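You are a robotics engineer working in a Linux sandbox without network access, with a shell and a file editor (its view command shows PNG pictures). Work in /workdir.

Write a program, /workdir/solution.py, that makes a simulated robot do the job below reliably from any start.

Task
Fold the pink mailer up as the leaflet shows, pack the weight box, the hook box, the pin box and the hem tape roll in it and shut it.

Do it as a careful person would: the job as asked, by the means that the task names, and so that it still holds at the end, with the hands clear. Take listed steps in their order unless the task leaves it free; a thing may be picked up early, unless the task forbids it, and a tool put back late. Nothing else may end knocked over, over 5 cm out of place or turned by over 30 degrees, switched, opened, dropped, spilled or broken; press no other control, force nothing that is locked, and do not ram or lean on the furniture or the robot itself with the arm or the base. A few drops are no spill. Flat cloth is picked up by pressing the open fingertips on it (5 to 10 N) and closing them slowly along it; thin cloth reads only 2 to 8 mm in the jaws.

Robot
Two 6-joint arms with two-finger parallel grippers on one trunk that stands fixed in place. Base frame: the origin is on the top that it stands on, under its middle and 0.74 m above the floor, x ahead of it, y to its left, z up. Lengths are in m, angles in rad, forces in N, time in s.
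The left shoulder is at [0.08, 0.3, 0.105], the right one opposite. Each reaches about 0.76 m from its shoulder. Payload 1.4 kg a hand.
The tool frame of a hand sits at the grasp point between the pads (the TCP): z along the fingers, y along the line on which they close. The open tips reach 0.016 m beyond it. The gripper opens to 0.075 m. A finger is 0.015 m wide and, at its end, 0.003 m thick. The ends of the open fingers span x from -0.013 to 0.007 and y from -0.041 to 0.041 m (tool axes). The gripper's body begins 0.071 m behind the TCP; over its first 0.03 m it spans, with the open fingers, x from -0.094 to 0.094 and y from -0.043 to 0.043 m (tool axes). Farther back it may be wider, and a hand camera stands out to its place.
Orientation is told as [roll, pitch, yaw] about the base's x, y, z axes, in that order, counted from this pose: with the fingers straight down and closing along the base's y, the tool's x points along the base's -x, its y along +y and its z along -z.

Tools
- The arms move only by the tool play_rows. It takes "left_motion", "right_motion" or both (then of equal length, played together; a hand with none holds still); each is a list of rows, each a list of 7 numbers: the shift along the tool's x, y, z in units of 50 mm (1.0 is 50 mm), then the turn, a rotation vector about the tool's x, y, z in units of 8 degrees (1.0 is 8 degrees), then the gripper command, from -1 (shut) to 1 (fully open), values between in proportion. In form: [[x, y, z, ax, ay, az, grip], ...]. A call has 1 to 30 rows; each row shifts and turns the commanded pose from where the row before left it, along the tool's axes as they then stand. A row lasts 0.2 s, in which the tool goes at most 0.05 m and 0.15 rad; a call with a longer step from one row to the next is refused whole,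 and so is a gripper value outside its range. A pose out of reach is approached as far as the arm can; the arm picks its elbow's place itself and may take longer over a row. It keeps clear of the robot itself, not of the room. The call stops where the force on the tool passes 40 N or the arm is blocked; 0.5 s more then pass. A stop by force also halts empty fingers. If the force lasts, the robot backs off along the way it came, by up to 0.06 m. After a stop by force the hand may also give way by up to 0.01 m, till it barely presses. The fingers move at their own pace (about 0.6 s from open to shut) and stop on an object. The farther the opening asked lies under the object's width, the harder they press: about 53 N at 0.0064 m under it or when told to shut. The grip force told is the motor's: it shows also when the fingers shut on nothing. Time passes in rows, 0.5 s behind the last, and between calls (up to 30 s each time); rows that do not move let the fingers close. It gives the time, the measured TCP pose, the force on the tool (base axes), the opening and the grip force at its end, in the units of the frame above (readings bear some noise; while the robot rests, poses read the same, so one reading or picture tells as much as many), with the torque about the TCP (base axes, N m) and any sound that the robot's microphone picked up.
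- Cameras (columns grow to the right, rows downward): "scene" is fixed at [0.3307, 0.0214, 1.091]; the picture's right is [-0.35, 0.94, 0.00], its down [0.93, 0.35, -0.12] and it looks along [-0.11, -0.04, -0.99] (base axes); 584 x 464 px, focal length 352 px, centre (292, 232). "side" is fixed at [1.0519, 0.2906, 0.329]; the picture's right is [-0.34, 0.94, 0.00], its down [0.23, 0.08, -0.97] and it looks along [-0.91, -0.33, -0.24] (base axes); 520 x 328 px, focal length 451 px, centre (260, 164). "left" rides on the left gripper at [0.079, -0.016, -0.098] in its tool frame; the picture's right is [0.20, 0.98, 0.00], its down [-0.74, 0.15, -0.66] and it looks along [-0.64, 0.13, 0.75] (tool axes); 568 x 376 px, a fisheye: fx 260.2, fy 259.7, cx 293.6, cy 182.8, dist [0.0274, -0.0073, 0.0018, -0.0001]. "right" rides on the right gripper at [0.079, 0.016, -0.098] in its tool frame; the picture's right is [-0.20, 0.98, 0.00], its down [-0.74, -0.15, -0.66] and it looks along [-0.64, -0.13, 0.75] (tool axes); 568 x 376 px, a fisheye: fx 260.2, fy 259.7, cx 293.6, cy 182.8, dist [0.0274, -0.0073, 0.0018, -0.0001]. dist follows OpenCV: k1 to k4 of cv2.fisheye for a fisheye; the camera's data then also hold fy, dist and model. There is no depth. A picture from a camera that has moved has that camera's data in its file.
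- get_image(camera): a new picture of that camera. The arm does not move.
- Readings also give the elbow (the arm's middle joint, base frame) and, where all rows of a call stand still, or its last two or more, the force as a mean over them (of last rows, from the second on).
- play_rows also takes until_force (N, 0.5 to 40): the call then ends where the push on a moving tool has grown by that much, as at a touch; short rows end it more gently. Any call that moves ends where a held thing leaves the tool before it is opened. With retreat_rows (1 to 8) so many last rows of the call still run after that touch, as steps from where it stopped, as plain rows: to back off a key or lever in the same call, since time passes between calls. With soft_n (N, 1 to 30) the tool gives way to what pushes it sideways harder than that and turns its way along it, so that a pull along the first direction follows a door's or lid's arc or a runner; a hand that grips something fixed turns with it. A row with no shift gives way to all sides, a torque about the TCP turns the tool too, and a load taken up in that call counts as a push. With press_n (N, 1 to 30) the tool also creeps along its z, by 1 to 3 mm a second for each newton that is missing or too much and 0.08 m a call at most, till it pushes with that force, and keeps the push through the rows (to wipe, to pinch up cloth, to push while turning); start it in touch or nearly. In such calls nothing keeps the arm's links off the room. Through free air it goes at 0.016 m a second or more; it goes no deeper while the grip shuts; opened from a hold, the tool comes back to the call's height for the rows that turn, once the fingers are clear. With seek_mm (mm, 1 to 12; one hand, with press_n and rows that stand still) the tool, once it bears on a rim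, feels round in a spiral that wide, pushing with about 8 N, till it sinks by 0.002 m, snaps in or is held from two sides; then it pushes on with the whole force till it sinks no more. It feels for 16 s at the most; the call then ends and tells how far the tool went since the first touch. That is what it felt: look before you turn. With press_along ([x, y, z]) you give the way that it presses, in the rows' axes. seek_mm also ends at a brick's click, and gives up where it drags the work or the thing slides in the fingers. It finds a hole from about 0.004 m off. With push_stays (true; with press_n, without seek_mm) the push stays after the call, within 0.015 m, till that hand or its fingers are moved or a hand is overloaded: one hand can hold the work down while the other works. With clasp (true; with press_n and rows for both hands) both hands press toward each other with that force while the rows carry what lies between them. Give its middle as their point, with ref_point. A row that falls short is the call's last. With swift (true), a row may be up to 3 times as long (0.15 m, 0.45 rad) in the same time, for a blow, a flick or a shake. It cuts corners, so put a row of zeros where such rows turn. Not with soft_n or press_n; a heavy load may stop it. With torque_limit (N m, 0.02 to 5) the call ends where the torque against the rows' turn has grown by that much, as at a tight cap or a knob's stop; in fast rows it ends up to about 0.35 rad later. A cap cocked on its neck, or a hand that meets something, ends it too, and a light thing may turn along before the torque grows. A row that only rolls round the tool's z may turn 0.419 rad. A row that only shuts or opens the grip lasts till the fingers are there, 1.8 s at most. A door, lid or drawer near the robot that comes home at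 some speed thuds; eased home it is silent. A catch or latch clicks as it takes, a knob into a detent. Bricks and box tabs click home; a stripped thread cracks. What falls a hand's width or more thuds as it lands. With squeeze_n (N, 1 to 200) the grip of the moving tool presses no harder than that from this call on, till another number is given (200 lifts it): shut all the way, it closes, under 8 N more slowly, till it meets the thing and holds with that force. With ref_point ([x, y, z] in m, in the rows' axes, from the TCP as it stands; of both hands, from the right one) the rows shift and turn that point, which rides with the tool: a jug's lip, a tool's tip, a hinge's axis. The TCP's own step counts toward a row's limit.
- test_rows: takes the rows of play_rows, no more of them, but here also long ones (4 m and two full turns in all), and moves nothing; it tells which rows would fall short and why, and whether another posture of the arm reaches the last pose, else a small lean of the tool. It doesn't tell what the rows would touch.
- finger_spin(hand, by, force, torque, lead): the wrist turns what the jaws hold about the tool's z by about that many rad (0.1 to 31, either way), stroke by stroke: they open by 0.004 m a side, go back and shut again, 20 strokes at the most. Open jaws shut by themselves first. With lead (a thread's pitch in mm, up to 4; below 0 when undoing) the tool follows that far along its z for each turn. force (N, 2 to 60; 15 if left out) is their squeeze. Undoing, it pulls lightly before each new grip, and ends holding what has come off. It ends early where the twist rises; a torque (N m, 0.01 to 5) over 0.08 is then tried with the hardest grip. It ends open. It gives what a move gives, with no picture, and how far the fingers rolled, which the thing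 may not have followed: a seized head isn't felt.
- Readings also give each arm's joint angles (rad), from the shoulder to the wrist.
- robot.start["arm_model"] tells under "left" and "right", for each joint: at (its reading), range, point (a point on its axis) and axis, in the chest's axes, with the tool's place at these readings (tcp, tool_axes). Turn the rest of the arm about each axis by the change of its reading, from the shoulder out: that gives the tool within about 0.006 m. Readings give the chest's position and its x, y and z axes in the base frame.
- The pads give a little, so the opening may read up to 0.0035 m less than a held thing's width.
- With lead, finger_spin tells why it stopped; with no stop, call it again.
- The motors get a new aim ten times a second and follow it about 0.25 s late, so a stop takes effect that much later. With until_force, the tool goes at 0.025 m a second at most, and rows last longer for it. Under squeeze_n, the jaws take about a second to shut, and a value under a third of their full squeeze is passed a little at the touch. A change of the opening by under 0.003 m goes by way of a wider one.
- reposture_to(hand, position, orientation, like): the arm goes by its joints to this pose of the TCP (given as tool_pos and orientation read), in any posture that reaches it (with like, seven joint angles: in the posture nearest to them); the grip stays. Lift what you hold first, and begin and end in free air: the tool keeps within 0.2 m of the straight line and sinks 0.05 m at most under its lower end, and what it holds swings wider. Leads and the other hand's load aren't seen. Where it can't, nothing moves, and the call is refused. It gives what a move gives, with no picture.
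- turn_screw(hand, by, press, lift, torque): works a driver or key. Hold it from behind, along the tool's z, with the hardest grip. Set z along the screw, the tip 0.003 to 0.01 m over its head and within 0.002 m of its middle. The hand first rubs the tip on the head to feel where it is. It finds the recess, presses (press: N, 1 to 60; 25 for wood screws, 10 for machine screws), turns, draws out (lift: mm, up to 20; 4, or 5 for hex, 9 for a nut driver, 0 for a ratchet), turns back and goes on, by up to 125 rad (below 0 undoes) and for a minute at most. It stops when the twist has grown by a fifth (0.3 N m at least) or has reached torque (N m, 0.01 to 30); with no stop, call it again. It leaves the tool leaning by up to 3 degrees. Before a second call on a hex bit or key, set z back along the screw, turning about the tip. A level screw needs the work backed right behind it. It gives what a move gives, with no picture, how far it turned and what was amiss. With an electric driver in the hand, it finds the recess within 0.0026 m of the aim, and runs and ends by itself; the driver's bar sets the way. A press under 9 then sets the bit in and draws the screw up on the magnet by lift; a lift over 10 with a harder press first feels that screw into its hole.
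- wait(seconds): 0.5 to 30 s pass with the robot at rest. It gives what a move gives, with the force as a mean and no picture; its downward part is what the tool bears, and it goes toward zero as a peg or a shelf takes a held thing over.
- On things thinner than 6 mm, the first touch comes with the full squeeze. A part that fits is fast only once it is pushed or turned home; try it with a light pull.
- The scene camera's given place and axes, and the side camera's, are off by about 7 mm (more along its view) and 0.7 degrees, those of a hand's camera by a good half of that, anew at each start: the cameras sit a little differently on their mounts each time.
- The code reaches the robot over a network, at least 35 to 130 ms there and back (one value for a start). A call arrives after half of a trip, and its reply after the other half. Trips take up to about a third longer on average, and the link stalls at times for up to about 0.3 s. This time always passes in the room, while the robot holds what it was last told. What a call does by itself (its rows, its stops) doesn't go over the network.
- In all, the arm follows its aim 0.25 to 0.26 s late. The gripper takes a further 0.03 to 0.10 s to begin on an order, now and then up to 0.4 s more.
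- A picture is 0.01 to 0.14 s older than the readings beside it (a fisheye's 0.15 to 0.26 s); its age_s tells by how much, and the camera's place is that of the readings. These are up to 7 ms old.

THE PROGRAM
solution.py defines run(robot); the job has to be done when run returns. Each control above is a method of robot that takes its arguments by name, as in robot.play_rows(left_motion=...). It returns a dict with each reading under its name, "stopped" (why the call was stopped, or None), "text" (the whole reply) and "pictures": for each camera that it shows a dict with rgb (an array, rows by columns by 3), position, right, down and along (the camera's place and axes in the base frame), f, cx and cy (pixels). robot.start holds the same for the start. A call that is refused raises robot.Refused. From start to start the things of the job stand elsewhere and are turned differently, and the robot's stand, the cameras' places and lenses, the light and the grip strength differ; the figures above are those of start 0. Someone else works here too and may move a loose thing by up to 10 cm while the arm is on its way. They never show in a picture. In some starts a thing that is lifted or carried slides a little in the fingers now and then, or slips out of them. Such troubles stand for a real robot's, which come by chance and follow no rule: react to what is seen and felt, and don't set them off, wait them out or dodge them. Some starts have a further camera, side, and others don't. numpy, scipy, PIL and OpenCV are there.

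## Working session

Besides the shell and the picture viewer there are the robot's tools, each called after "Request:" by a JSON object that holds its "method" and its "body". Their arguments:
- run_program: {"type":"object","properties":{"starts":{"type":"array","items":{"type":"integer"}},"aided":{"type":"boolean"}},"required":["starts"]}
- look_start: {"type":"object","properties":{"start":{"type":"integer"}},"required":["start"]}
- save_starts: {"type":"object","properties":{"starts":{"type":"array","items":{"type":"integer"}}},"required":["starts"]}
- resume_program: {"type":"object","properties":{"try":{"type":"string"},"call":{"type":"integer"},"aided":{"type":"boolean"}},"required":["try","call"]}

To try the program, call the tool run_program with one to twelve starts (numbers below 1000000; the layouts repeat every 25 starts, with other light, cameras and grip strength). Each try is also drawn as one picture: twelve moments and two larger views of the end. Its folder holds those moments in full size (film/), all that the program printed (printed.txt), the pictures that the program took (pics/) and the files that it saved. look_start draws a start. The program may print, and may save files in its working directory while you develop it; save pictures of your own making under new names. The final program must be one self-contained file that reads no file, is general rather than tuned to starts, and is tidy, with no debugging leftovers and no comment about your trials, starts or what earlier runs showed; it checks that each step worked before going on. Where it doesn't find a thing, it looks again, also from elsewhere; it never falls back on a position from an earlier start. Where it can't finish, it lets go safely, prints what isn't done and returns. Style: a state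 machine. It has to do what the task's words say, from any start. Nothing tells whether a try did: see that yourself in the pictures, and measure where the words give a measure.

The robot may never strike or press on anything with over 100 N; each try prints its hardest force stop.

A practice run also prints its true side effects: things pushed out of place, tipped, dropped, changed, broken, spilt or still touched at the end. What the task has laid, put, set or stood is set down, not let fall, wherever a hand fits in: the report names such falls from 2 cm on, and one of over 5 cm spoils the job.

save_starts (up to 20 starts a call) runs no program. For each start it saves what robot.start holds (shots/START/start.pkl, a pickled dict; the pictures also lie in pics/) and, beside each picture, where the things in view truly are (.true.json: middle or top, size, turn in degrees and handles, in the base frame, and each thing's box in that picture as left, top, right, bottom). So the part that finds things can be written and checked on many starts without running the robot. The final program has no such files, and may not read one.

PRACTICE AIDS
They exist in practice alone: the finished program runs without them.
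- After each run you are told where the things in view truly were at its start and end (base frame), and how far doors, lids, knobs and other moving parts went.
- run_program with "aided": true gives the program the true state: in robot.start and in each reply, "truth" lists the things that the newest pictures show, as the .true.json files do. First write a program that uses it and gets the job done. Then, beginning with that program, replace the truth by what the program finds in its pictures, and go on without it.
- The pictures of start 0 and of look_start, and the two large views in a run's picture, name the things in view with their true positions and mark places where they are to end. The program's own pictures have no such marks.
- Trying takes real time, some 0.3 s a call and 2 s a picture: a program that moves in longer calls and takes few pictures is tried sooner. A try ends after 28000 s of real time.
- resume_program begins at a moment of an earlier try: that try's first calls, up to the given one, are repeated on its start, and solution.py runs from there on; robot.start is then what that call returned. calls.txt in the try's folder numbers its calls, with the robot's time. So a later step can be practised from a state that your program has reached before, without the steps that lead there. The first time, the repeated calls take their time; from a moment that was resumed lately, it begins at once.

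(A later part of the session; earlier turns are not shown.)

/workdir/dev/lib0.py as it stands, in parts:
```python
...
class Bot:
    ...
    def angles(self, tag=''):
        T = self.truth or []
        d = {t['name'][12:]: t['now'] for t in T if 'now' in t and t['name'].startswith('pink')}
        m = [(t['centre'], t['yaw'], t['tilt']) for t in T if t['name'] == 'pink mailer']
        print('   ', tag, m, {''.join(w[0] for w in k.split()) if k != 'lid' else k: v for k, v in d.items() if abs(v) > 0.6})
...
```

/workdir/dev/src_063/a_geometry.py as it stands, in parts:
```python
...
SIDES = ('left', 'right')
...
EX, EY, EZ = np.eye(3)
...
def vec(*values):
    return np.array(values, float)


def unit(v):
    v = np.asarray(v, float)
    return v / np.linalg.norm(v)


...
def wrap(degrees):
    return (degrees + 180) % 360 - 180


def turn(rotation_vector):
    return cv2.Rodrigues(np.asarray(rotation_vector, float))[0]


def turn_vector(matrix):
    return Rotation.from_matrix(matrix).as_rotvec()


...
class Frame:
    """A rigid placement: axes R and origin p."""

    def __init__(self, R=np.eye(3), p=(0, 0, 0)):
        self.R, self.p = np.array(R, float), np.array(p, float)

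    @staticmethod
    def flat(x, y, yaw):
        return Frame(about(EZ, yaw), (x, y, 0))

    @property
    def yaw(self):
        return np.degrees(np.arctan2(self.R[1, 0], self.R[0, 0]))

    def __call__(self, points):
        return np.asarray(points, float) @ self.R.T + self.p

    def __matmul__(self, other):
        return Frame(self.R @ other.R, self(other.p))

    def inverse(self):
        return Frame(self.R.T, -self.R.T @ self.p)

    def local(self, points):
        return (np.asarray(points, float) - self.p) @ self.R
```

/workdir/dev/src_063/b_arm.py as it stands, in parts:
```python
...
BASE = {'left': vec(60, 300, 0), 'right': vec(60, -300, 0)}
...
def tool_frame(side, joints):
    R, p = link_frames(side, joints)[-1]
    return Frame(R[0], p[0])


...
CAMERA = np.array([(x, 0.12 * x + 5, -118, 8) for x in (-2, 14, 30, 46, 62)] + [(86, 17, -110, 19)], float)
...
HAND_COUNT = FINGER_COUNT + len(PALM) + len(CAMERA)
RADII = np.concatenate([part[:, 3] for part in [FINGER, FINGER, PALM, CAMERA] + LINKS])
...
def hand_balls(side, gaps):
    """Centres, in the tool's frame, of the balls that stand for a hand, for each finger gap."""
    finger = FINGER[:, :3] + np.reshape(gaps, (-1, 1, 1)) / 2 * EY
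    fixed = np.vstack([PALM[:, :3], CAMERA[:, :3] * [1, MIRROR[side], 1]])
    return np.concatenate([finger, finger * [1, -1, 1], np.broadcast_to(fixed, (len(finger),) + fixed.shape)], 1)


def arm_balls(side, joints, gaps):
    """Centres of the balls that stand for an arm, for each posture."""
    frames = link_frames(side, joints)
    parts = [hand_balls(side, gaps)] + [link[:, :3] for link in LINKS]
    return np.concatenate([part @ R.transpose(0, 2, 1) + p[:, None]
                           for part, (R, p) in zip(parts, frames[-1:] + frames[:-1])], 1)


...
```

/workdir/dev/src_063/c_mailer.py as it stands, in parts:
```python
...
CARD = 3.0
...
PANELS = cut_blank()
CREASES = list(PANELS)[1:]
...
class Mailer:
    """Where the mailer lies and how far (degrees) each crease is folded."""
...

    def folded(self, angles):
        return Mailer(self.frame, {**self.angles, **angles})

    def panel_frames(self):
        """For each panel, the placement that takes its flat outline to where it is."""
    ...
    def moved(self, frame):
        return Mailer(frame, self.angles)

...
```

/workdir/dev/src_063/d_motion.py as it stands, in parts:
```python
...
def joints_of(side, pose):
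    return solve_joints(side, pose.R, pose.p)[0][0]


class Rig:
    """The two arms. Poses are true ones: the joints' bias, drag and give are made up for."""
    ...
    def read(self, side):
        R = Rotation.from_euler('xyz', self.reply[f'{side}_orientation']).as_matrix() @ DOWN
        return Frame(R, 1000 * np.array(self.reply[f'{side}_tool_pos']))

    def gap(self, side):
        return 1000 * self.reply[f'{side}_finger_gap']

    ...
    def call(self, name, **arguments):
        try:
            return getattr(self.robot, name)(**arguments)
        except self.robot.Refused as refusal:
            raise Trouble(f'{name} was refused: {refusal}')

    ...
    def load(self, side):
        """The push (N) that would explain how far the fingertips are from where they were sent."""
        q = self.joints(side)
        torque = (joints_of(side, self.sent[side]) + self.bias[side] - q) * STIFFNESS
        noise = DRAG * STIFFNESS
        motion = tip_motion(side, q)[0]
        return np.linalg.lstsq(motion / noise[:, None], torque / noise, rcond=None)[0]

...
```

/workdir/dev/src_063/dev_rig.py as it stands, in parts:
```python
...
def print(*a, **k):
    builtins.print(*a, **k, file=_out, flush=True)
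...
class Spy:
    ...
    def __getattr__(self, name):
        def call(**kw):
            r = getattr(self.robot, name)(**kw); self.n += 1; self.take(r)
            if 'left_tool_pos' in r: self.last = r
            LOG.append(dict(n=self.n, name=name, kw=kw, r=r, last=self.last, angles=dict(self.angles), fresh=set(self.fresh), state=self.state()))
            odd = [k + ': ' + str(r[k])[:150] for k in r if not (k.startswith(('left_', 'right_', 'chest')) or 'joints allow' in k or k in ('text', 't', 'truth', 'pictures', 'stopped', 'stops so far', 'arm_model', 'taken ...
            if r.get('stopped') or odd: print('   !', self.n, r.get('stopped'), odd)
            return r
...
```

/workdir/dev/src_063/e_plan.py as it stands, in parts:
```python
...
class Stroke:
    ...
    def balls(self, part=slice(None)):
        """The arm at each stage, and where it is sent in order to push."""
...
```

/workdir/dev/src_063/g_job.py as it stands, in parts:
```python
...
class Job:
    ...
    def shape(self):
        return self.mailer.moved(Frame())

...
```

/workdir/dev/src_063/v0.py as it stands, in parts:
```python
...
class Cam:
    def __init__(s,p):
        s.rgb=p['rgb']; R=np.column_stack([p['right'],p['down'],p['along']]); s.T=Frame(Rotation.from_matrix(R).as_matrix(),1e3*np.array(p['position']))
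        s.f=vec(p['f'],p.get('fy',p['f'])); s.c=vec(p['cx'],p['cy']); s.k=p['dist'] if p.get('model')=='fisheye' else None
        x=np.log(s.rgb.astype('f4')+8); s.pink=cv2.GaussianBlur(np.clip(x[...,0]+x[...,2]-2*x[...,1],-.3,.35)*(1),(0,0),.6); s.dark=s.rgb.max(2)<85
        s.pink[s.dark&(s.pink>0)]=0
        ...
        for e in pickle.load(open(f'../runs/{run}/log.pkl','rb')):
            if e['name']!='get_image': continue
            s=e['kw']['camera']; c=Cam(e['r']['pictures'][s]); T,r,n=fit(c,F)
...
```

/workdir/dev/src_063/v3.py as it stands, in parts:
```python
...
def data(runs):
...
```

View /workdir/dev/v.png

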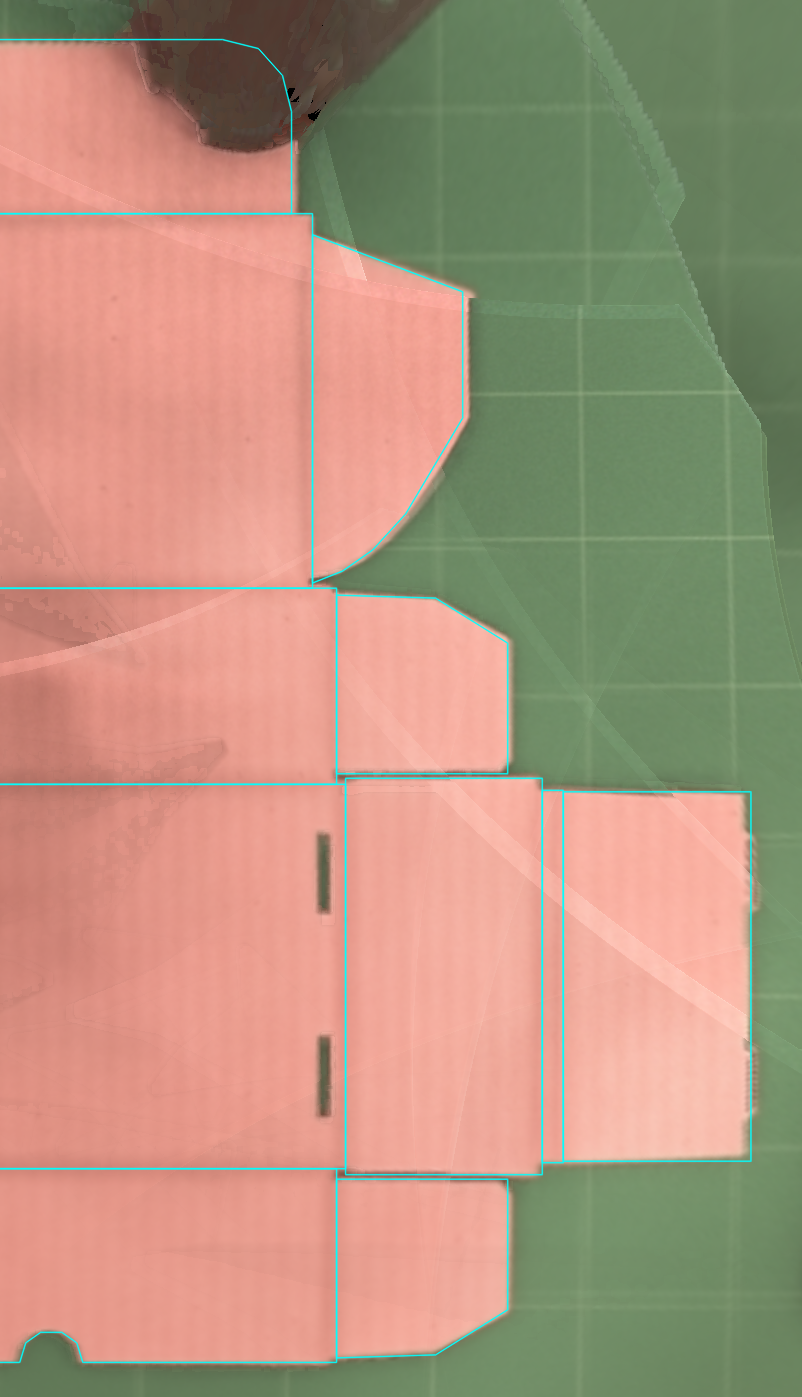

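```bash
cd /workdir/src; git init -q . 2>/dev/null; mv e_plan.py e_plan.tmp; mv e_plan.tmp e_plan.py; cat > d_sight.py <<'E'


# ---------------------------------------------------------------- seeing the mailer

FIELD = np.radians(60)
POST = np.array([(0, 0, 12, 47), (0, 0, 45, 36)] + [(0, 0, z, 25) for z in range(70, 700, 22)], float)
FOOT_BALLS = np.array([(base[0] + x, base[1] + y, 0, 24) for base in BASE.values()
                       for x in (-20, 20) for y in range(-80, 81, 20)], float)
MOUNT_DOUBT = np.r_[[4.0] * 3, np.radians([0.45] * 3)]
CALIBRATION_DOUBT = {'scene': np.r_[[9.0] * 3, np.radians([0.7] * 3)],
                     **dict.fromkeys(SIDES, np.r_[MOUNT_DOUBT, np.radians([3.0] * 6)])}


class Picture:
    """A picture, its lens and the camera's place."""

    def __init__(self, camera, data):
        self.camera, self.rgb = camera, np.asarray(data['rgb'], np.float32)
        axes = Rotation.from_matrix(np.column_stack([data['right'], data['down'], data['along']])).as_matrix()
        self.place = self.reported = Frame(axes, 1000 * np.array(data['position']))
        self.focal, self.centre = vec(data['f'], data.get('fy', data['f'])), vec(data['cx'], data['cy'])
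        self.fisheye = np.r_[data['dist'][::-1], 1] if data.get('model') == 'fisheye' else None
        self.shape = self.rgb.shape[:2]
        red, green, blue = cv2.split(cv2.GaussianBlur(self.rgb, (0, 0), 0.6))
        clipped = (red > 248) & (green < 222) & (blue > 0.86 * green)
        self.tint = (np.where(clipped, np.maximum(red, 1.4 * green), red) + blue - 2 * green) / (0.25 * green + 25)
        self.pink = np.clip((self.tint - 0.15) / 0.45, 0, 1) * (red < 3.2 * green + 25)
        self.hidden = (red < 60) & (np.abs(self.tint) < 0.3)
        self.wobble = np.r_[[0.4] * 3, np.radians([0.03] * 3)] if camera == 'scene' else np.r_[[1.0] * 3, np.radians([0.25] * 3)]

    def project(self, points, place=None):
        local = (place or self.place).local(points)
        if self.fisheye is None:
            return local[..., :2] / local[..., 2:] * self.focal + self.centre
        off = np.hypot(local[..., 0], local[..., 1]) + 1e-9
        angle = np.minimum(np.arctan2(off, local[..., 2]), 2.2)
        return local[..., :2] * (angle * np.polyval(self.fisheye, angle ** 2) / off)[..., None] * self.focal + self.centre

    def hide(self, balls):
        """Mark where balls (centre and radius) of the robot may hide something, and what lies outside the lens's field."""
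        mask = np.zeros(self.shape, np.uint8)
        if self.fisheye is not None:
            cv2.circle(mask, tuple(int(v) for v in self.centre), int(FIELD * self.focal[0]) + 100, 1, 200)
        local = self.place.local(balls[:, :3])
        away = np.linalg.norm(local, axis=1)
        seen = (away > balls[:, 3] + 25) & (local[:, 2] > 0.1 * away)
        spread = np.tan(np.arcsin(balls[seen, 3] / away[seen])) * (1 if self.fisheye is not None else (away / local[:, 2])[seen])
        for (u, v), radius in zip(self.project(balls[seen, :3]), spread * self.focal[0]):
            cv2.circle(mask, (round(u), round(v)), round(radius) + 2, 1, -1)
        self.hidden = (cv2.dilate(self.hidden.astype(np.uint8), np.ones((3, 3))) | mask) > 0
        self.evidence = np.where(self.hidden & (self.pink < 0.8), 0, 2 * self.pink - 1).astype(np.float32)

    def sample(self, image, pixels, outside=0):
        pixels = np.float32(pixels).reshape(len(pixels), -1, 2)
        return cv2.remap(image, pixels, None, cv2.INTER_LINEAR, borderMode=cv2.BORDER_CONSTANT, borderValue=outside)

    def from_above(self, frame, half_size, step):
        """Pixels of a grid on a level plane, x along the columns and y along the rows."""
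        x, y = np.meshgrid(*(np.arange(-half, half + step / 2, step) for half in half_size))
        return np.float32(self.project(frame(np.dstack([x, y, 0 * x]))))

    def grain(self, point):
        """The size (mm) of a pixel at a point."""
        return np.linalg.norm(point - self.place.p) / self.focal[0]


def edge_marks(spacing):
    """Points along the panels' edges on the flat blank, the edges' directions there, and the panels' numbers."""
    marks = [(a + (b - a) * share, unit(b - a), number) for number, panel in enumerate(PANELS.values())
             for a, b in zip(panel.outline, np.roll(panel.outline, -1, 0))
             for count in [int(np.linalg.norm(b - a) / spacing) + 1] for share in (np.arange(count) + 0.5) / count]
    return [np.array(column) for column in zip(*marks)]


def carried_by(crease, name):
    return name is not None and (name == crease or carried_by(crease, PANELS[name].parent))


MARKS, MARK_WAYS, MARK_PANELS = edge_marks(7)
CARRIED = np.array([[carried_by(crease, name) for crease in CREASES] for name in PANELS])
RIMS = np.vstack([panel.rim for panel in PANELS.values()])
RIM_PANELS = np.concatenate([[number] * len(panel.rim) for number, panel in enumerate(PANELS.values())])
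RIM_ENDS = np.flatnonzero(np.diff(RIM_PANELS)) + 1


def stacked_frames(mailer):
    frames = mailer.panel_frames().values()
    return np.array([frame.R for frame in frames]), np.array([frame.p for frame in frames])


def card_rims(mailer, depth=0.0):
    R, p = stacked_frames(mailer)
    return np.einsum('nij,nj->ni', R[RIM_PANELS], RIMS + EZ * depth) + p[RIM_PANELS]


def silhouette(picture, rims, place=None):
    mask = np.zeros(picture.shape, np.uint8)
    for points in rims:
        for outline in np.split(np.int32(np.round(picture.project(points, place) * 16)), RIM_ENDS):
            cv2.fillPoly(mask, [outline], 1, cv2.LINE_4, 4)
    return mask


def overlap(picture, rims, place=None):
    """How much more pink than other things (square mm) there is where the mailer would be."""
    mask = silhouette(picture, [rims], place)
    return cv2.mean(picture.evidence, mask)[0] * cv2.countNonZero(mask) * picture.grain(rims[0]) ** 2


def climb(score, start, doubt, rounds=(1, 0.7, 0.35)):
    """Values near the start for which the score is high, found one at a time."""
    def gain(values):
        return score(values) - 60 * (((values - start) / np.maximum(doubt, 1e-9)) ** 2).sum()

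    best, most = start, gain(start)
    for scale in rounds:
        for k in np.flatnonzero(doubt):
            trials = [best + np.eye(len(best))[k] * doubt[k] * scale * share for share in (-2, -1.2, -0.5, 0.5, 1.2, 2)]
            most, best = max([(most, best)] + [(gain(trial), trial) for trial in trials], key=lambda pair: pair[0])
    return best


def outline_errors(picture, mailer, reach):
    """How far (pixels) the pink region's edge lies from the mailer's outline, with the weight of each finding,
    and how the outline moves with the mailer's values and with the camera's place."""
    R, p = stacked_frames(mailer)
    points = np.einsum('nij,nj->ni', R[MARK_PANELS], MARKS) + p[MARK_PANELS]
    pixels = picture.project(points)
    slopes = np.stack([picture.project(points + axis * 0.1) - pixels for axis in np.eye(3)], 2) * 10
    along = np.einsum('nij,njk,nk->ni', slopes, R[MARK_PANELS], MARK_WAYS)
    length = np.linalg.norm(along, axis=1) + 1e-9
    across = along[:, ::-1] * [1, -1] / length[:, None]
    mark, across = np.tile(np.arange(len(MARKS)), 2), np.vstack([across, -across])
    slope = np.einsum('ni,nij->nj', across, slopes[mark])
    pixels = pixels[mark] + across * np.abs((slope * R[MARK_PANELS[mark], :, 2]).sum(1, keepdims=True)) * CARD / 2
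    mask = np.float32(silhouette(picture, [card_rims(mailer, depth) for depth in (-CARD / 2, CARD / 2)]))
    free = picture.sample(mask, pixels[:, None] + across[:, None] * vec(2.2, 4.5)[:, None], 1).max(1) < 0.3
    mark, across, slope, pixels = mark[free], across[free], slope[free], pixels[free]
    if not len(mark):
        return np.zeros(0), np.zeros(0), np.zeros((0, 3 + len(CREASES))), np.zeros((0, 6))

    steps = np.arange(-reach - 3, reach + 3.1, 0.5)
    line = pixels[:, None] + across[:, None] * steps[:, None]
    pink, hidden = picture.sample(picture.pink, line), picture.sample(np.float32(picture.hidden), line, 1)
    drop = (pink[:, 3:-9] - pink[:, 9:-3]) * (np.maximum(hidden[:, 9:-3], hidden[:, 12:]) < 0.3)
    best = (drop * np.exp(-(steps[6:-6] / reach) ** 2 / 2)).argmax(1)
    rows = np.arange(len(best))[:, None]
    tint = picture.sample(picture.tint, line)[rows, best[:, None] + np.arange(13)]
    fall = np.maximum(tint[:, :-2] - tint[:, 2:], 0) ** 2 + 1e-9
    errors = steps[best + 6] + fall @ np.arange(-2.5, 2.6, 0.5) / fall.sum(1)
    weights = (drop[rows[:, 0], best] > 0.5) * np.minimum(1, length[mark] * 7 / 8)

    points = points[mark]
    axes = np.einsum('nij,nj->ni', R[1:], [PANELS[name].axis for name in CREASES])
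    hinges = np.einsum('nij,nj->ni', R[1:], [PANELS[name].hinge for name in CREASES]) + p[1:]
    folding = (np.cross(points[:, None] - hinges, slope[:, None]) * axes).sum(2) * CARRIED[MARK_PANELS[mark]]
    turning = np.cross(points - mailer.frame.p, slope)[:, 2:]
    return (errors, weights, np.hstack([slope[:, :2], np.radians(np.hstack([turning, folding]))]),
            -np.hstack([slope, np.cross(points - picture.place.p, slope)]))


def nudged(place, nudge):
    """A place shifted, and turned about itself, in the base's axes."""
    return Frame(turn(nudge[3:]) @ place.R, place.p + nudge[:3])


class Eyes:
    """The cameras, with what is known of the errors in their mounts and in the arms' joints."""

    def __init__(self, rig):
        self.rig = rig
        self.offsets = {camera: np.zeros(len(doubt)) for camera, doubt in CALIBRATION_DOUBT.items()}
        self.mounts = {side: rig.read(side).inverse() @ Picture(side, rig.robot.start['pictures'][side]).reported
                       for side in SIDES}

    def place(self, picture, offsets):
        if picture.camera == 'scene':
            return nudged(picture.reported, offsets)
        mount = self.mounts[picture.camera]
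        joints = joints_of(picture.camera, picture.reported @ mount.inverse())
        return tool_frame(picture.camera, joints + offsets[6:]) @ nudged(mount, offsets[:6])

    def take(self, camera, data=None):
        picture = Picture(camera, data or self.rig.call('get_image', camera=camera)['pictures'][camera])
        picture.place = self.place(picture, self.offsets[camera])
        arms = [np.c_[arm_balls(side, self.rig.joints(side), self.rig.gap(side))[0], RADII + (1 if side == camera else 6)]
                for side in SIDES]
        if camera != 'scene':
            own = SIDES.index(camera)
            arms[own] = np.c_[(picture.place @ self.mounts[camera].inverse())(hand_balls(camera, self.rig.gap(camera))[0]),
                              RADII[:HAND_COUNT] + 1][:-len(CAMERA)]
        picture.hide(np.vstack(arms + [POST, FOOT_BALLS]))
        return picture

    def calibration_slopes(self, picture):
        """How the camera's place changes with each of its offsets."""
        offsets = self.offsets[picture.camera]
        here = self.place(picture, offsets)
        there = [self.place(picture, offsets + step) for step in np.eye(len(offsets)) * 1e-4]
        return np.array([np.r_[place.p - here.p, turn_vector(place.R @ here.R.T)] for place in there]).T * 1e4

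    def settle(self, pictures, mailer, expected, doubt, calibrating=False, reaches=(9, 7, 5, 4, 3, 3, 3)):
        """Fit the mailer's outline to the pictures' edges, and with `calibrating` the cameras' and joints' offsets too.

        Each picture's place may wobble a little. Returns the mailer and how uncertain each of its values remains.
        """
        cameras = list(self.offsets) if calibrating else []
        doubts = [doubt] + [CALIBRATION_DOUBT[camera] for camera in cameras] + [picture.wobble for picture in pictures]
        spans = np.split(np.arange(sum(map(len, doubts))), np.cumsum([len(part) for part in doubts])[:-1])
        prior = np.diag(1 / np.maximum(np.concatenate(doubts), 1e-4) ** 2)
        for reach in reaches:
            centres = [self.place(picture, self.offsets[picture.camera]) for picture in pictures]
            wobbles = [np.r_[picture.place.p - centre.p, turn_vector(picture.place.R @ centre.R.T)]
                       for picture, centre in zip(pictures, centres)]
            now = np.concatenate([mailer.values - expected.values] + [self.offsets[camera] for camera in cameras] + wobbles)
            findings = []
            for picture, span in zip(pictures, spans[1 + len(cameras):]):
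                errors, weights, by_mailer, by_camera = outline_errors(picture, mailer, reach)
                slopes = np.zeros((len(errors), len(now)))
                slopes[:, spans[0]], slopes[:, span] = by_mailer, by_camera
                if calibrating:
                    slopes[:, spans[1 + cameras.index(picture.camera)]] = by_camera @ self.calibration_slopes(picture)
                findings.append((errors, weights, slopes))
            errors, weights, slopes = (np.concatenate(column) for column in zip(*findings))
            step = np.zeros(len(now))
            for _ in range(4):
                trusted = slopes.T * weights / (1 + ((errors - slopes @ step) / (reach / 3)) ** 2) / 1.5 ** 2
                information = trusted @ slopes + prior
                step = np.linalg.solve(information, trusted @ errors - prior @ now)
            mailer = Mailer.of(mailer.values + step[spans[0]])
            for camera, span in zip(cameras, spans[1:]):
                self.offsets[camera] = self.offsets[camera] + step[span]
            for picture, wobble, span in zip(pictures, wobbles, spans[1 + len(cameras):]):
                picture.place = nudged(self.place(picture, self.offsets[picture.camera]), wobble + step[span])
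        self.note = [(round(float(w.sum())), round(float(np.median(np.abs(e[w > 0]))), 2) if w.any() else None) for e, w, _ in findings]
        return mailer, np.sqrt(np.diag(np.linalg.inv(information)))[spans[0]]

    def search(self, picture, mailer, yaws):
        """The place anywhere in the scene picture at which the mailer, folded as it is, fits best."""
        small, best = cv2.resize(picture.evidence, None, fx=0.5, fy=0.5, interpolation=cv2.INTER_AREA), (-np.inf,)
        padded = cv2.copyMakeBorder(small, *[60] * 4, cv2.BORDER_CONSTANT)
        middle = picture.place.p - picture.place.R[:, 2] * picture.place.p[2] / picture.place.R[2, 2]
        for yaw in yaws:
            mask = silhouette(picture, [card_rims(mailer.moved(Frame.flat(*middle[:2], yaw)))])
            left, top, width, height = cv2.boundingRect(mask)
            stamp = cv2.resize(np.float32(mask[top:top + height, left:left + width]), None, fx=0.5, fy=0.5, interpolation=cv2.INTER_AREA)
            _, score, _, corner = cv2.minMaxLoc(cv2.matchTemplate(padded, stamp, cv2.TM_CCORR))
            best = max(best, (score, yaw, *(picture.project(middle) + 2 * (vec(*corner) - 60) - (left, top))))
        ray = picture.place.R @ np.r_[(best[2:] - picture.centre) / picture.focal, 1]
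        return mailer.moved(Frame.flat(*(picture.place.p - ray * picture.place.p[2] / ray[2])[:2], best[1]))

    def fit(self, pictures, start, doubt):
        """The mailer as the pictures show it, near where it is thought to be; and how uncertain its values remain."""
        def score(values):
            rims = card_rims(Mailer.of(values))
            return sum(overlap(picture, rims) for picture in pictures)

        coarse = np.where(doubt > np.r_[3, 3, 1.5, [5] * len(CREASES)], doubt, 0)
        return self.settle(pictures, Mailer.of(climb(score, start.values, coarse)), start, doubt)

    def calibrate(self, pictures, blank):
        """Find the errors of cameras and joints from pictures of the flat blank."""
        rims = card_rims(blank)
        for picture in pictures:
            if picture.camera != 'scene':
                def turned(degrees):
                    return picture.place @ Frame(turn(np.radians(degrees)))
                picture.place = turned(climb(lambda degrees: overlap(picture, rims, turned(degrees)), np.zeros(3), np.full(3, 4.0),
                                             (1, 0.6, 0.4, 0.2)))
        doubt, wobbles = np.r_[20, 20, 2, [0] * len(CREASES)], [picture.wobble for picture in pictures]
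        for picture in pictures:
            picture.wobble = np.r_[[15.0] * 3, np.radians([5.0] * 3)]
            self.settle([picture], blank, blank, 0 * doubt, reaches=(14, 10, 7, 5, 4))
        for picture, wobble in zip(pictures, wobbles):
            picture.wobble = wobble
        blank, _ = self.settle(pictures, blank, blank, doubt, True, (6, 6, 5, 4, 3, 3))
        return blank
E
python3 - <<'E'
s=open('c_mailer.py').read()
s=s.replace("""    def folded(self, angles):
        return Mailer(self.frame, {**self.angles, **angles})
""","""    @staticmethod
    def of(values):
        return Mailer(Frame.flat(*values[:3]), dict(zip(CREASES, values[3:])))

    @property
    def values(self):
        return np.r_[self.frame.p[:2], self.frame.yaw, [self.angles[name] for name in CREASES]]

    def folded(self, angles):
        return Mailer(self.frame, {**self.angles, **angles})
""")
open('c_mailer.py','w').write(s)
s=open('d_sight.py').read()
s=s.replace("""            now = np.concatenate([mailer.values - expected.values] + [self.offsets[camera] for camera in cameras] + wobbles)
""","""            now = np.concatenate([mailer.values - expected.values] + [self.offsets[camera] for camera in cameras] + wobbles)
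            now[2] = wrap(now[2])
""")
open('d_sight.py','w').write(s)
E
cat > lib.py <<'E'
import glob,pickle,time,json,sys
for f in sorted(glob.glob('/workdir/src/[a-z]_*.py')): exec(compile(open(f).read(),f,'exec'))
np.set_printoptions(precision=1,suppress=True,linewidth=200)
class Still:
    Refused=Exception
    def __init__(s,start): s.start=start
def truth_of(n):
    return {t['name']:t for f in glob.glob(f'/workdir/shots/{n}/pics/*.true.json') for t in json.load(open(f))['things']}
def draw(pic,mailer,scale=1,extra=None):
    im=pic.rgb.astype('u1')[...,::-1].copy(); im[pic.hidden]=im[pic.hidden]*.6+[60,0,0]
    im=cv2.resize(im,None,fx=scale,fy=scale,interpolation=cv2.INTER_CUBIC)
    for m,c in ((extra,(0,255,0)),(mailer,(0,255,255))):
        if m is not None:
            for o in np.split(np.int32(np.round(((pic.project(card_rims(m))+.5)*scale-.5)*16)),RIM_ENDS): cv2.polylines(im,[o],True,c,1,cv2.LINE_AA,4)
    return im
def sheet(ims,cols,name='/workdir/dev/v.png'):
    h=max(i.shape[0] for i in ims); w=max(i.shape[1] for i in ims); ims=[cv2.copyMakeBorder(i,0,h-i.shape[0],0,w-i.shape[1],0) for i in ims]
    ims+=[np.zeros((h,w,3),'u1')]*(-len(ims)%cols); cv2.imwrite(name,np.vstack([np.hstack(ims[k:k+cols]) for k in range(0,len(ims),cols)]))
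E
cat > t1.py <<'E'
exec(open('lib.py').read())
for n in range(25):
    s=pickle.load(open(f'../shots/{n}/start.pkl','rb')); eyes=Eyes(Rig(Still(s))); t0=time.time()
    p=eyes.take('scene',s['pictures']['scene']); m=eyes.search(p,Mailer(Frame()),range(0,360,8)); c=m.values[:3]
    p.wobble=CALIBRATION_DOUBT['scene']*[0,0,1,0,0,0]
    m,d=eyes.fit([p],m,np.r_[12,12,5,[0]*len(CREASES)]); t=truth_of(n)['pink mailer']
    T=np.r_[np.array(t['centre'][:2])*1e3,t['yaw']]; print(n,c-T,m.values[:3]-T,d[:3],eyes.note,round(time.time()-t0,2))
E
OMP_NUM_THREADS=1 python3 t1.py
```

```text
0 [-7.2  5.7  3. ] [-8.   6.3  0.1] [1.3 1.  0.3] [(63, 0.31)] 0.15
1 [ 6.4 -1.4  3. ] [ 0.3 -8.1  0.3] [0.6 0.6 0.2] [(93, 0.5)] 0.14
2 [7.5 0.7 3. ] [ 8.8 -4.9  1.1] [0.7 0.5 0.2] [(108, 0.52)] 0.13
3 [24.5  6.8  3. ] [16.6  3.5  1.3] [1.3 0.8 0.2] [(78, 0.37)] 0.13
4 [ 0.4 11.7  3. ] [ 3.9  4.1 -0.2] [1.1 0.8 0.3] [(77, 0.45)] 0.13
5 [ 1.7 -3.7  3. ] [-5.4 -5.3 -0.6] [1.  0.9 0.3] [(71, 0.37)] 0.13
6 [5.2 1.2 3. ] [ 3.5 -0.6 -0.1] [0.8 0.7 0.3] [(76, 0.35)] 0.14
7 [ 0.5 -8.9 -5. ] [ 5.3 -6.3  0.3] [1.  0.6 0.2] [(101, 0.5)] 0.14
8 [-12.8 -21.3  -5. ] [ -1.4 -17.3  -0.3] [1.3 0.8 0.3] [(77, 0.43)] 0.14
9 [-19.5 -10.5   3. ] [-19.3  -9.8  -0.4] [1.2 0.9 0.3] [(68, 0.39)] 0.14
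10 [10.6  4.5  3. ] [8.3 0.5 0. ] [0.7 0.8 0.3] [(75, 0.54)] 0.14
11 [ 16.7 -20.4  -2. ] [ 15.6 -21.4  -0.7] [1.3 1.3 0.3] [(70, 0.55)] 0.13
12 [ -9.5 -16.9  -5. ] [ 0.7 -6.1 -0.8] [1.1 0.9 0.3] [(74, 0.47)] 0.14
13 [-8.2 -5.3  3. ] [-16.9 -11.   -0. ] [0.6 0.6 0.2] [(83, 0.53)] 0.14
14 [19.8  8.9  3. ] [14.1  1.7  0.7] [1.  0.6 0.2] [(95, 0.53)] 0.13
15 [11.7  2.   3. ] [ 4.6 -6.7  0.2] [0.7 0.6 0.2] [(88, 0.54)] 0.13
16 [-0.2  0.7 -2. ] [2.2 2.7 0. ] [1.  1.  0.3] [(71, 0.36)] 0.13
17 [ -4.7 -15.7   3. ] [ -7.1 -14.8  -0.2] [0.9 0.8 0.2] [(82, 0.43)] 0.14
18 [-7.7 -1.5  3. ] [-6.8 -1.3 -0. ] [1.4 1.1 0.3] [(61, 0.37)] 0.14
19 [-5.5  6.1  3. ] [-8.4  2.5 -0.1] [0.9 0.8 0.3] [(70, 0.32)] 0.14
20 [7.1 8.7 3. ] [4.5 5.2 0. ] [0.6 0.7 0.2] [(102, 0.49)] 0.14
21 [22.1  3.7  3. ] [19.1  4.   0.3] [1.  0.9 0.3] [(71, 0.32)] 0.14
22 [  6.3 -24.3   3. ] [  3.6 -27.9  -0.2] [0.8 0.7 0.2] [(93, 0.5)] 0.14
23 [-2.4  6.4  3. ] [-10.6  -4.1   0.2] [0.8 0.7 0.2] [(74, 0.42)] 0.14
24 [7.  9.6 3. ] [3.1 5.4 0.2] [0.7 0.7 0.2] [(78, 0.36)] 0.14
```

```bash
cd /workdir/src; cat > t2.py <<'E'
exec(open('lib.py').read())
TR={'024_start0':(91.9,-106.1,45),'024_start6':(162.6,-35.4,45),'024_start11':(140,90,90),'020_start4':(233.3,35.4,45),'020_start29':(233.3,35.4,45)}
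for run,T in TR.items():
    L=pickle.load(open(f'../runs/{run}/log.pkl','rb')); s=L[0]['r']; rig=Rig(Still(s)); eyes=Eyes(rig); t0=time.time()
    p=eyes.take('scene',s['pictures']['scene']); m=eyes.search(p,Mailer(Frame()),range(0,360,8)); m,d=eyes.fit([p],m,np.r_[12,12,5,[0]*len(CREASES)])
    pics=[p]
    for e in L:
        if e['name']=='get_image' and e['kw']['camera']!='scene':
            rig.reply=e['last']; c=e['kw']['camera']
            if rig.read(c).p[2]>28: pics.append(eyes.take(c,e['r']['pictures'][c]))
    for N in (99,5):
        eyes.offsets={c:0*v for c,v in eyes.offsets.items()}
        use=[p]+[q for c in SIDES for q in [q for q in pics if q.camera==c][:N]]
        for q in use: q.place=q.reported
        b=eyes.calibrate(use,m)
        print(run,len(use),'blank err',b.values[:3]-T,'t',round(time.time()-t0,1),'scene',eyes.offsets['scene'][:3],np.degrees(eyes.offsets['scene'][3:]))
        for c in SIDES: print('   ',c,eyes.offsets[c][:3],np.degrees(eyes.offsets[c][3:6]),np.degrees(eyes.offsets[c][6:]))
        if N>10: print('   ',eyes.note); full={c:eyes.offsets[c][6:] for c in SIDES}; sheet([draw(q,b) for q in use[:1]+use[1::2]][:9],3,f'../dev/cal_{run}.png')
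E
OMP_NUM_THREADS=1 python3 t2.py
```

```text
024_start0 19 blank err [-1.4  3.2 -1. ] t 2.0 scene [ -1.   -3.6 -10.8] [-0.1 -0.5 -0.7]
    left [ 0.1  3.5 -2. ] [ 0.2  0.  -0.1] [-1.4  0.2  0.6 -0.8 -1.8  1.3]
    right [-3.3  4.2  3.9] [-0.1 -0.3 -0. ] [-2.7  0.1  1.4  0.3 -2.   3.4]
    [(63, 0.29), (112, 0.47), (67, 0.67), (71, 0.46), (100, 0.55), (93, 0.41), (64, 0.53), (86, 0.44), (119, 0.51), (99, 0.46), (79, 0.56), (81, 0.59), (95, 0.75), (121, 0.65), (92, 0.65), (84, 0.6), (62, 0.93), (72, 0.55), (79, 0.43)]
024_start0 11 blank err [-2.1  3.2 -0.9] t 2.9 scene [ -1.4  -3.5 -10.9] [-0.1 -0.5 -0.6]
    left [-0.2  3.5 -1.3] [ 0.2  0.  -0.1] [-1.5 -0.1  0.6 -0.7 -1.9  1.2]
    right [-2.8  4.6  4.9] [-0.3 -0.5 -0.1] [-2.4  0.   1.4  0.2 -2.   3.7]
024_start6 19 blank err [ 0.7 -3.1 -1.1] t 1.8 scene [-0.8 -2.5  0.4] [-0.1  0.1 -0.7]
    left [ 1.7 -2.7 -3.2] [-0.4 -0.   0.1] [-0.4  1.  -0.4 -0.   0.5  1.8]
    right [-4.7 -1.2  4.1] [-0.3 -0.6  0. ] [-0.9 -0.9  2.6 -1.3  0.7  0.6]
    [(74, 0.37), (66, 0.33), (72, 0.35), (54, 0.33), (69, 0.45), (52, 0.42), (68, 0.4), (77, 0.48), (90, 0.28), (63, 0.58), (66, 0.34), (73, 0.72), (50, 0.51), (80, 0.38), (85, 0.42), (77, 0.39), (85, 0.64), (72, 0.51), (86, 0.51)]
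024_start6 11 blank err [ 5.5 -2.  -0.4] t 2.7 scene [ 0.6 -2.   1. ] [-0.  -0.1 -0.2]
    left [ 1.1 -2.  -1.3] [-0.1 -0.1  0.1] [ 0.5  1.4 -1.3  0.8  0.3  1.7]
    right [-4.7 -2.1  5.1] [-0.4 -0.4  0. ] [-1.   0.2  0.6 -0.4  1.1 -0. ]
024_start11 19 blank err [-1.  -5.7  0. ] t 1.8 scene [-1.4  1.2 -1.9] [0.6 0.7 0.3]
    left [18.4  2.1 -0.3] [ 0.2 -1.3 -0.1] [ 0.8  0.1  1.2 -2.6 -0.3  0.8]
    right [-4.2 -1.3  1.5] [ 0.2 -0.2 -0. ] [ 0.1  0.7  0.4  0.1  1.7 -1.1]
    [(69, 0.47), (30, 0.78), (47, 0.91), (0, None), (26, 0.97), (68, 0.61), (12, 0.72), (46, 0.4), (17, 1.06), (10, 1.17), (99, 0.46), (95, 0.6), (62, 0.66), (66, 0.52), (104, 0.63), (89, 0.52), (107, 0.53), (66, 0.45), (95, 0.53)]
024_start11 11 blank err [ 0.7 -1.8 -0.4] t 2.7 scene [-0.3  2.  -1. ] [ 0.6  0.6 -0. ]
    left [ 1.1 -1.4  1.5] [ 0.3 -0.1 -0. ] [-1.8  0.1 -1.6  0.5 -2.  -1.7]
    right [-5.3 -2.2  2.2] [-0.1 -0.   0. ] [-0.   1.1 -0.1  0.1  1.6 -1. ]
020_start4 27 blank err [ 1.7 -6.1 -2. ] t 2.6 scene [ -2.8  -2.5 -11.2] [-0.5 -0.  -1.2]
    left [-5.4  1.8 -2.9] [-0.5  0.  -0.1] [-1.2 -1.5  2.7 -4.   1.4 -1.2]
    right [-4.4 -3.6  0. ] [ 0.1 -0.3  0.1] [-2.3  0.3  2.2 -0.1 -0.9  2.4]
    [(78, 0.49), (81, 0.4), (87, 0.45), (76, 0.59), (76, 0.62), (91, 0.48), (87, 0.85), (102, 0.82), (75, 0.58), (100, 0.75), (117, 0.62), (75, 0.56), (111, 0.7), (117, 0.59), (111, 0.63), (71, 0.47), (90, 0.54), (107, 0.6), (98, 0.69), (113, 0.76), (75, 0.56), (114, 0.68), (83, 0.54), (98, 0.72), (98, 0.7), (88, 0.55), (80, 0.31)]
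020_start4 11 blank err [-1.1 -6.5 -1.5] t 3.6 scene [ -3.6  -2.4 -11.6] [-0.5  0.  -0.9]
    left [-2.4  3.9  2.4] [-0.1 -0.2 -0.1] [-1.1 -1.2  1.4 -2.7  1.8 -1. ]
    right [-4.8 -3.   1. ] [-0.1 -0.4  0.1] [-2.1  0.2  2.1  0.1 -0.7  2.3]
020_start29 27 blank err [ 0.6 -6.3 -1.8] t 2.6 scene [ 4.3 -3.8  1.2] [-0.3 -0.1 -1.5]
    left [-3.  -1.1 -2. ] [-0.8  0.3  0. ] [-1.2 -1.4  2.9 -4.1  1.4 -1.1]
    right [-2.8 -4.3 -1.9] [0.5 0.1 0.2] [-2.3  0.   2.5 -0.3 -1.   2. ]
    [(86, 0.47), (80, 0.43), (99, 0.44), (78, 0.73), (78, 0.35), (93, 0.38), (93, 0.58), (102, 0.77), (79, 0.26), (105, 0.63), (123, 0.51), (88, 0.52), (112, 0.6), (109, 0.59), (110, 0.6), (76, 0.45), (90, 0.52), (108, 0.58), (97, 0.65), (111, 0.54), (79, 0.57), (111, 0.71), (90, 0.52), (104, 0.67), (101, 0.78), (95, 0.57), (94, 0.36)]
020_start29 11 blank err [-3.3 -5.3 -1. ] t 3.6 scene [ 3.  -3.3  0.9] [-0.2 -0.  -0.8]
    left [-0.5  0.8  1.1] [-0.4  0.  -0.1] [-1.1 -1.5  2.4 -3.3  1.7 -1.5]
    right [-3.5 -3.8 -0. ] [ 0.3 -0.1  0.1] [-1.8  0.1  2.   0.3 -0.8  1.7]
```

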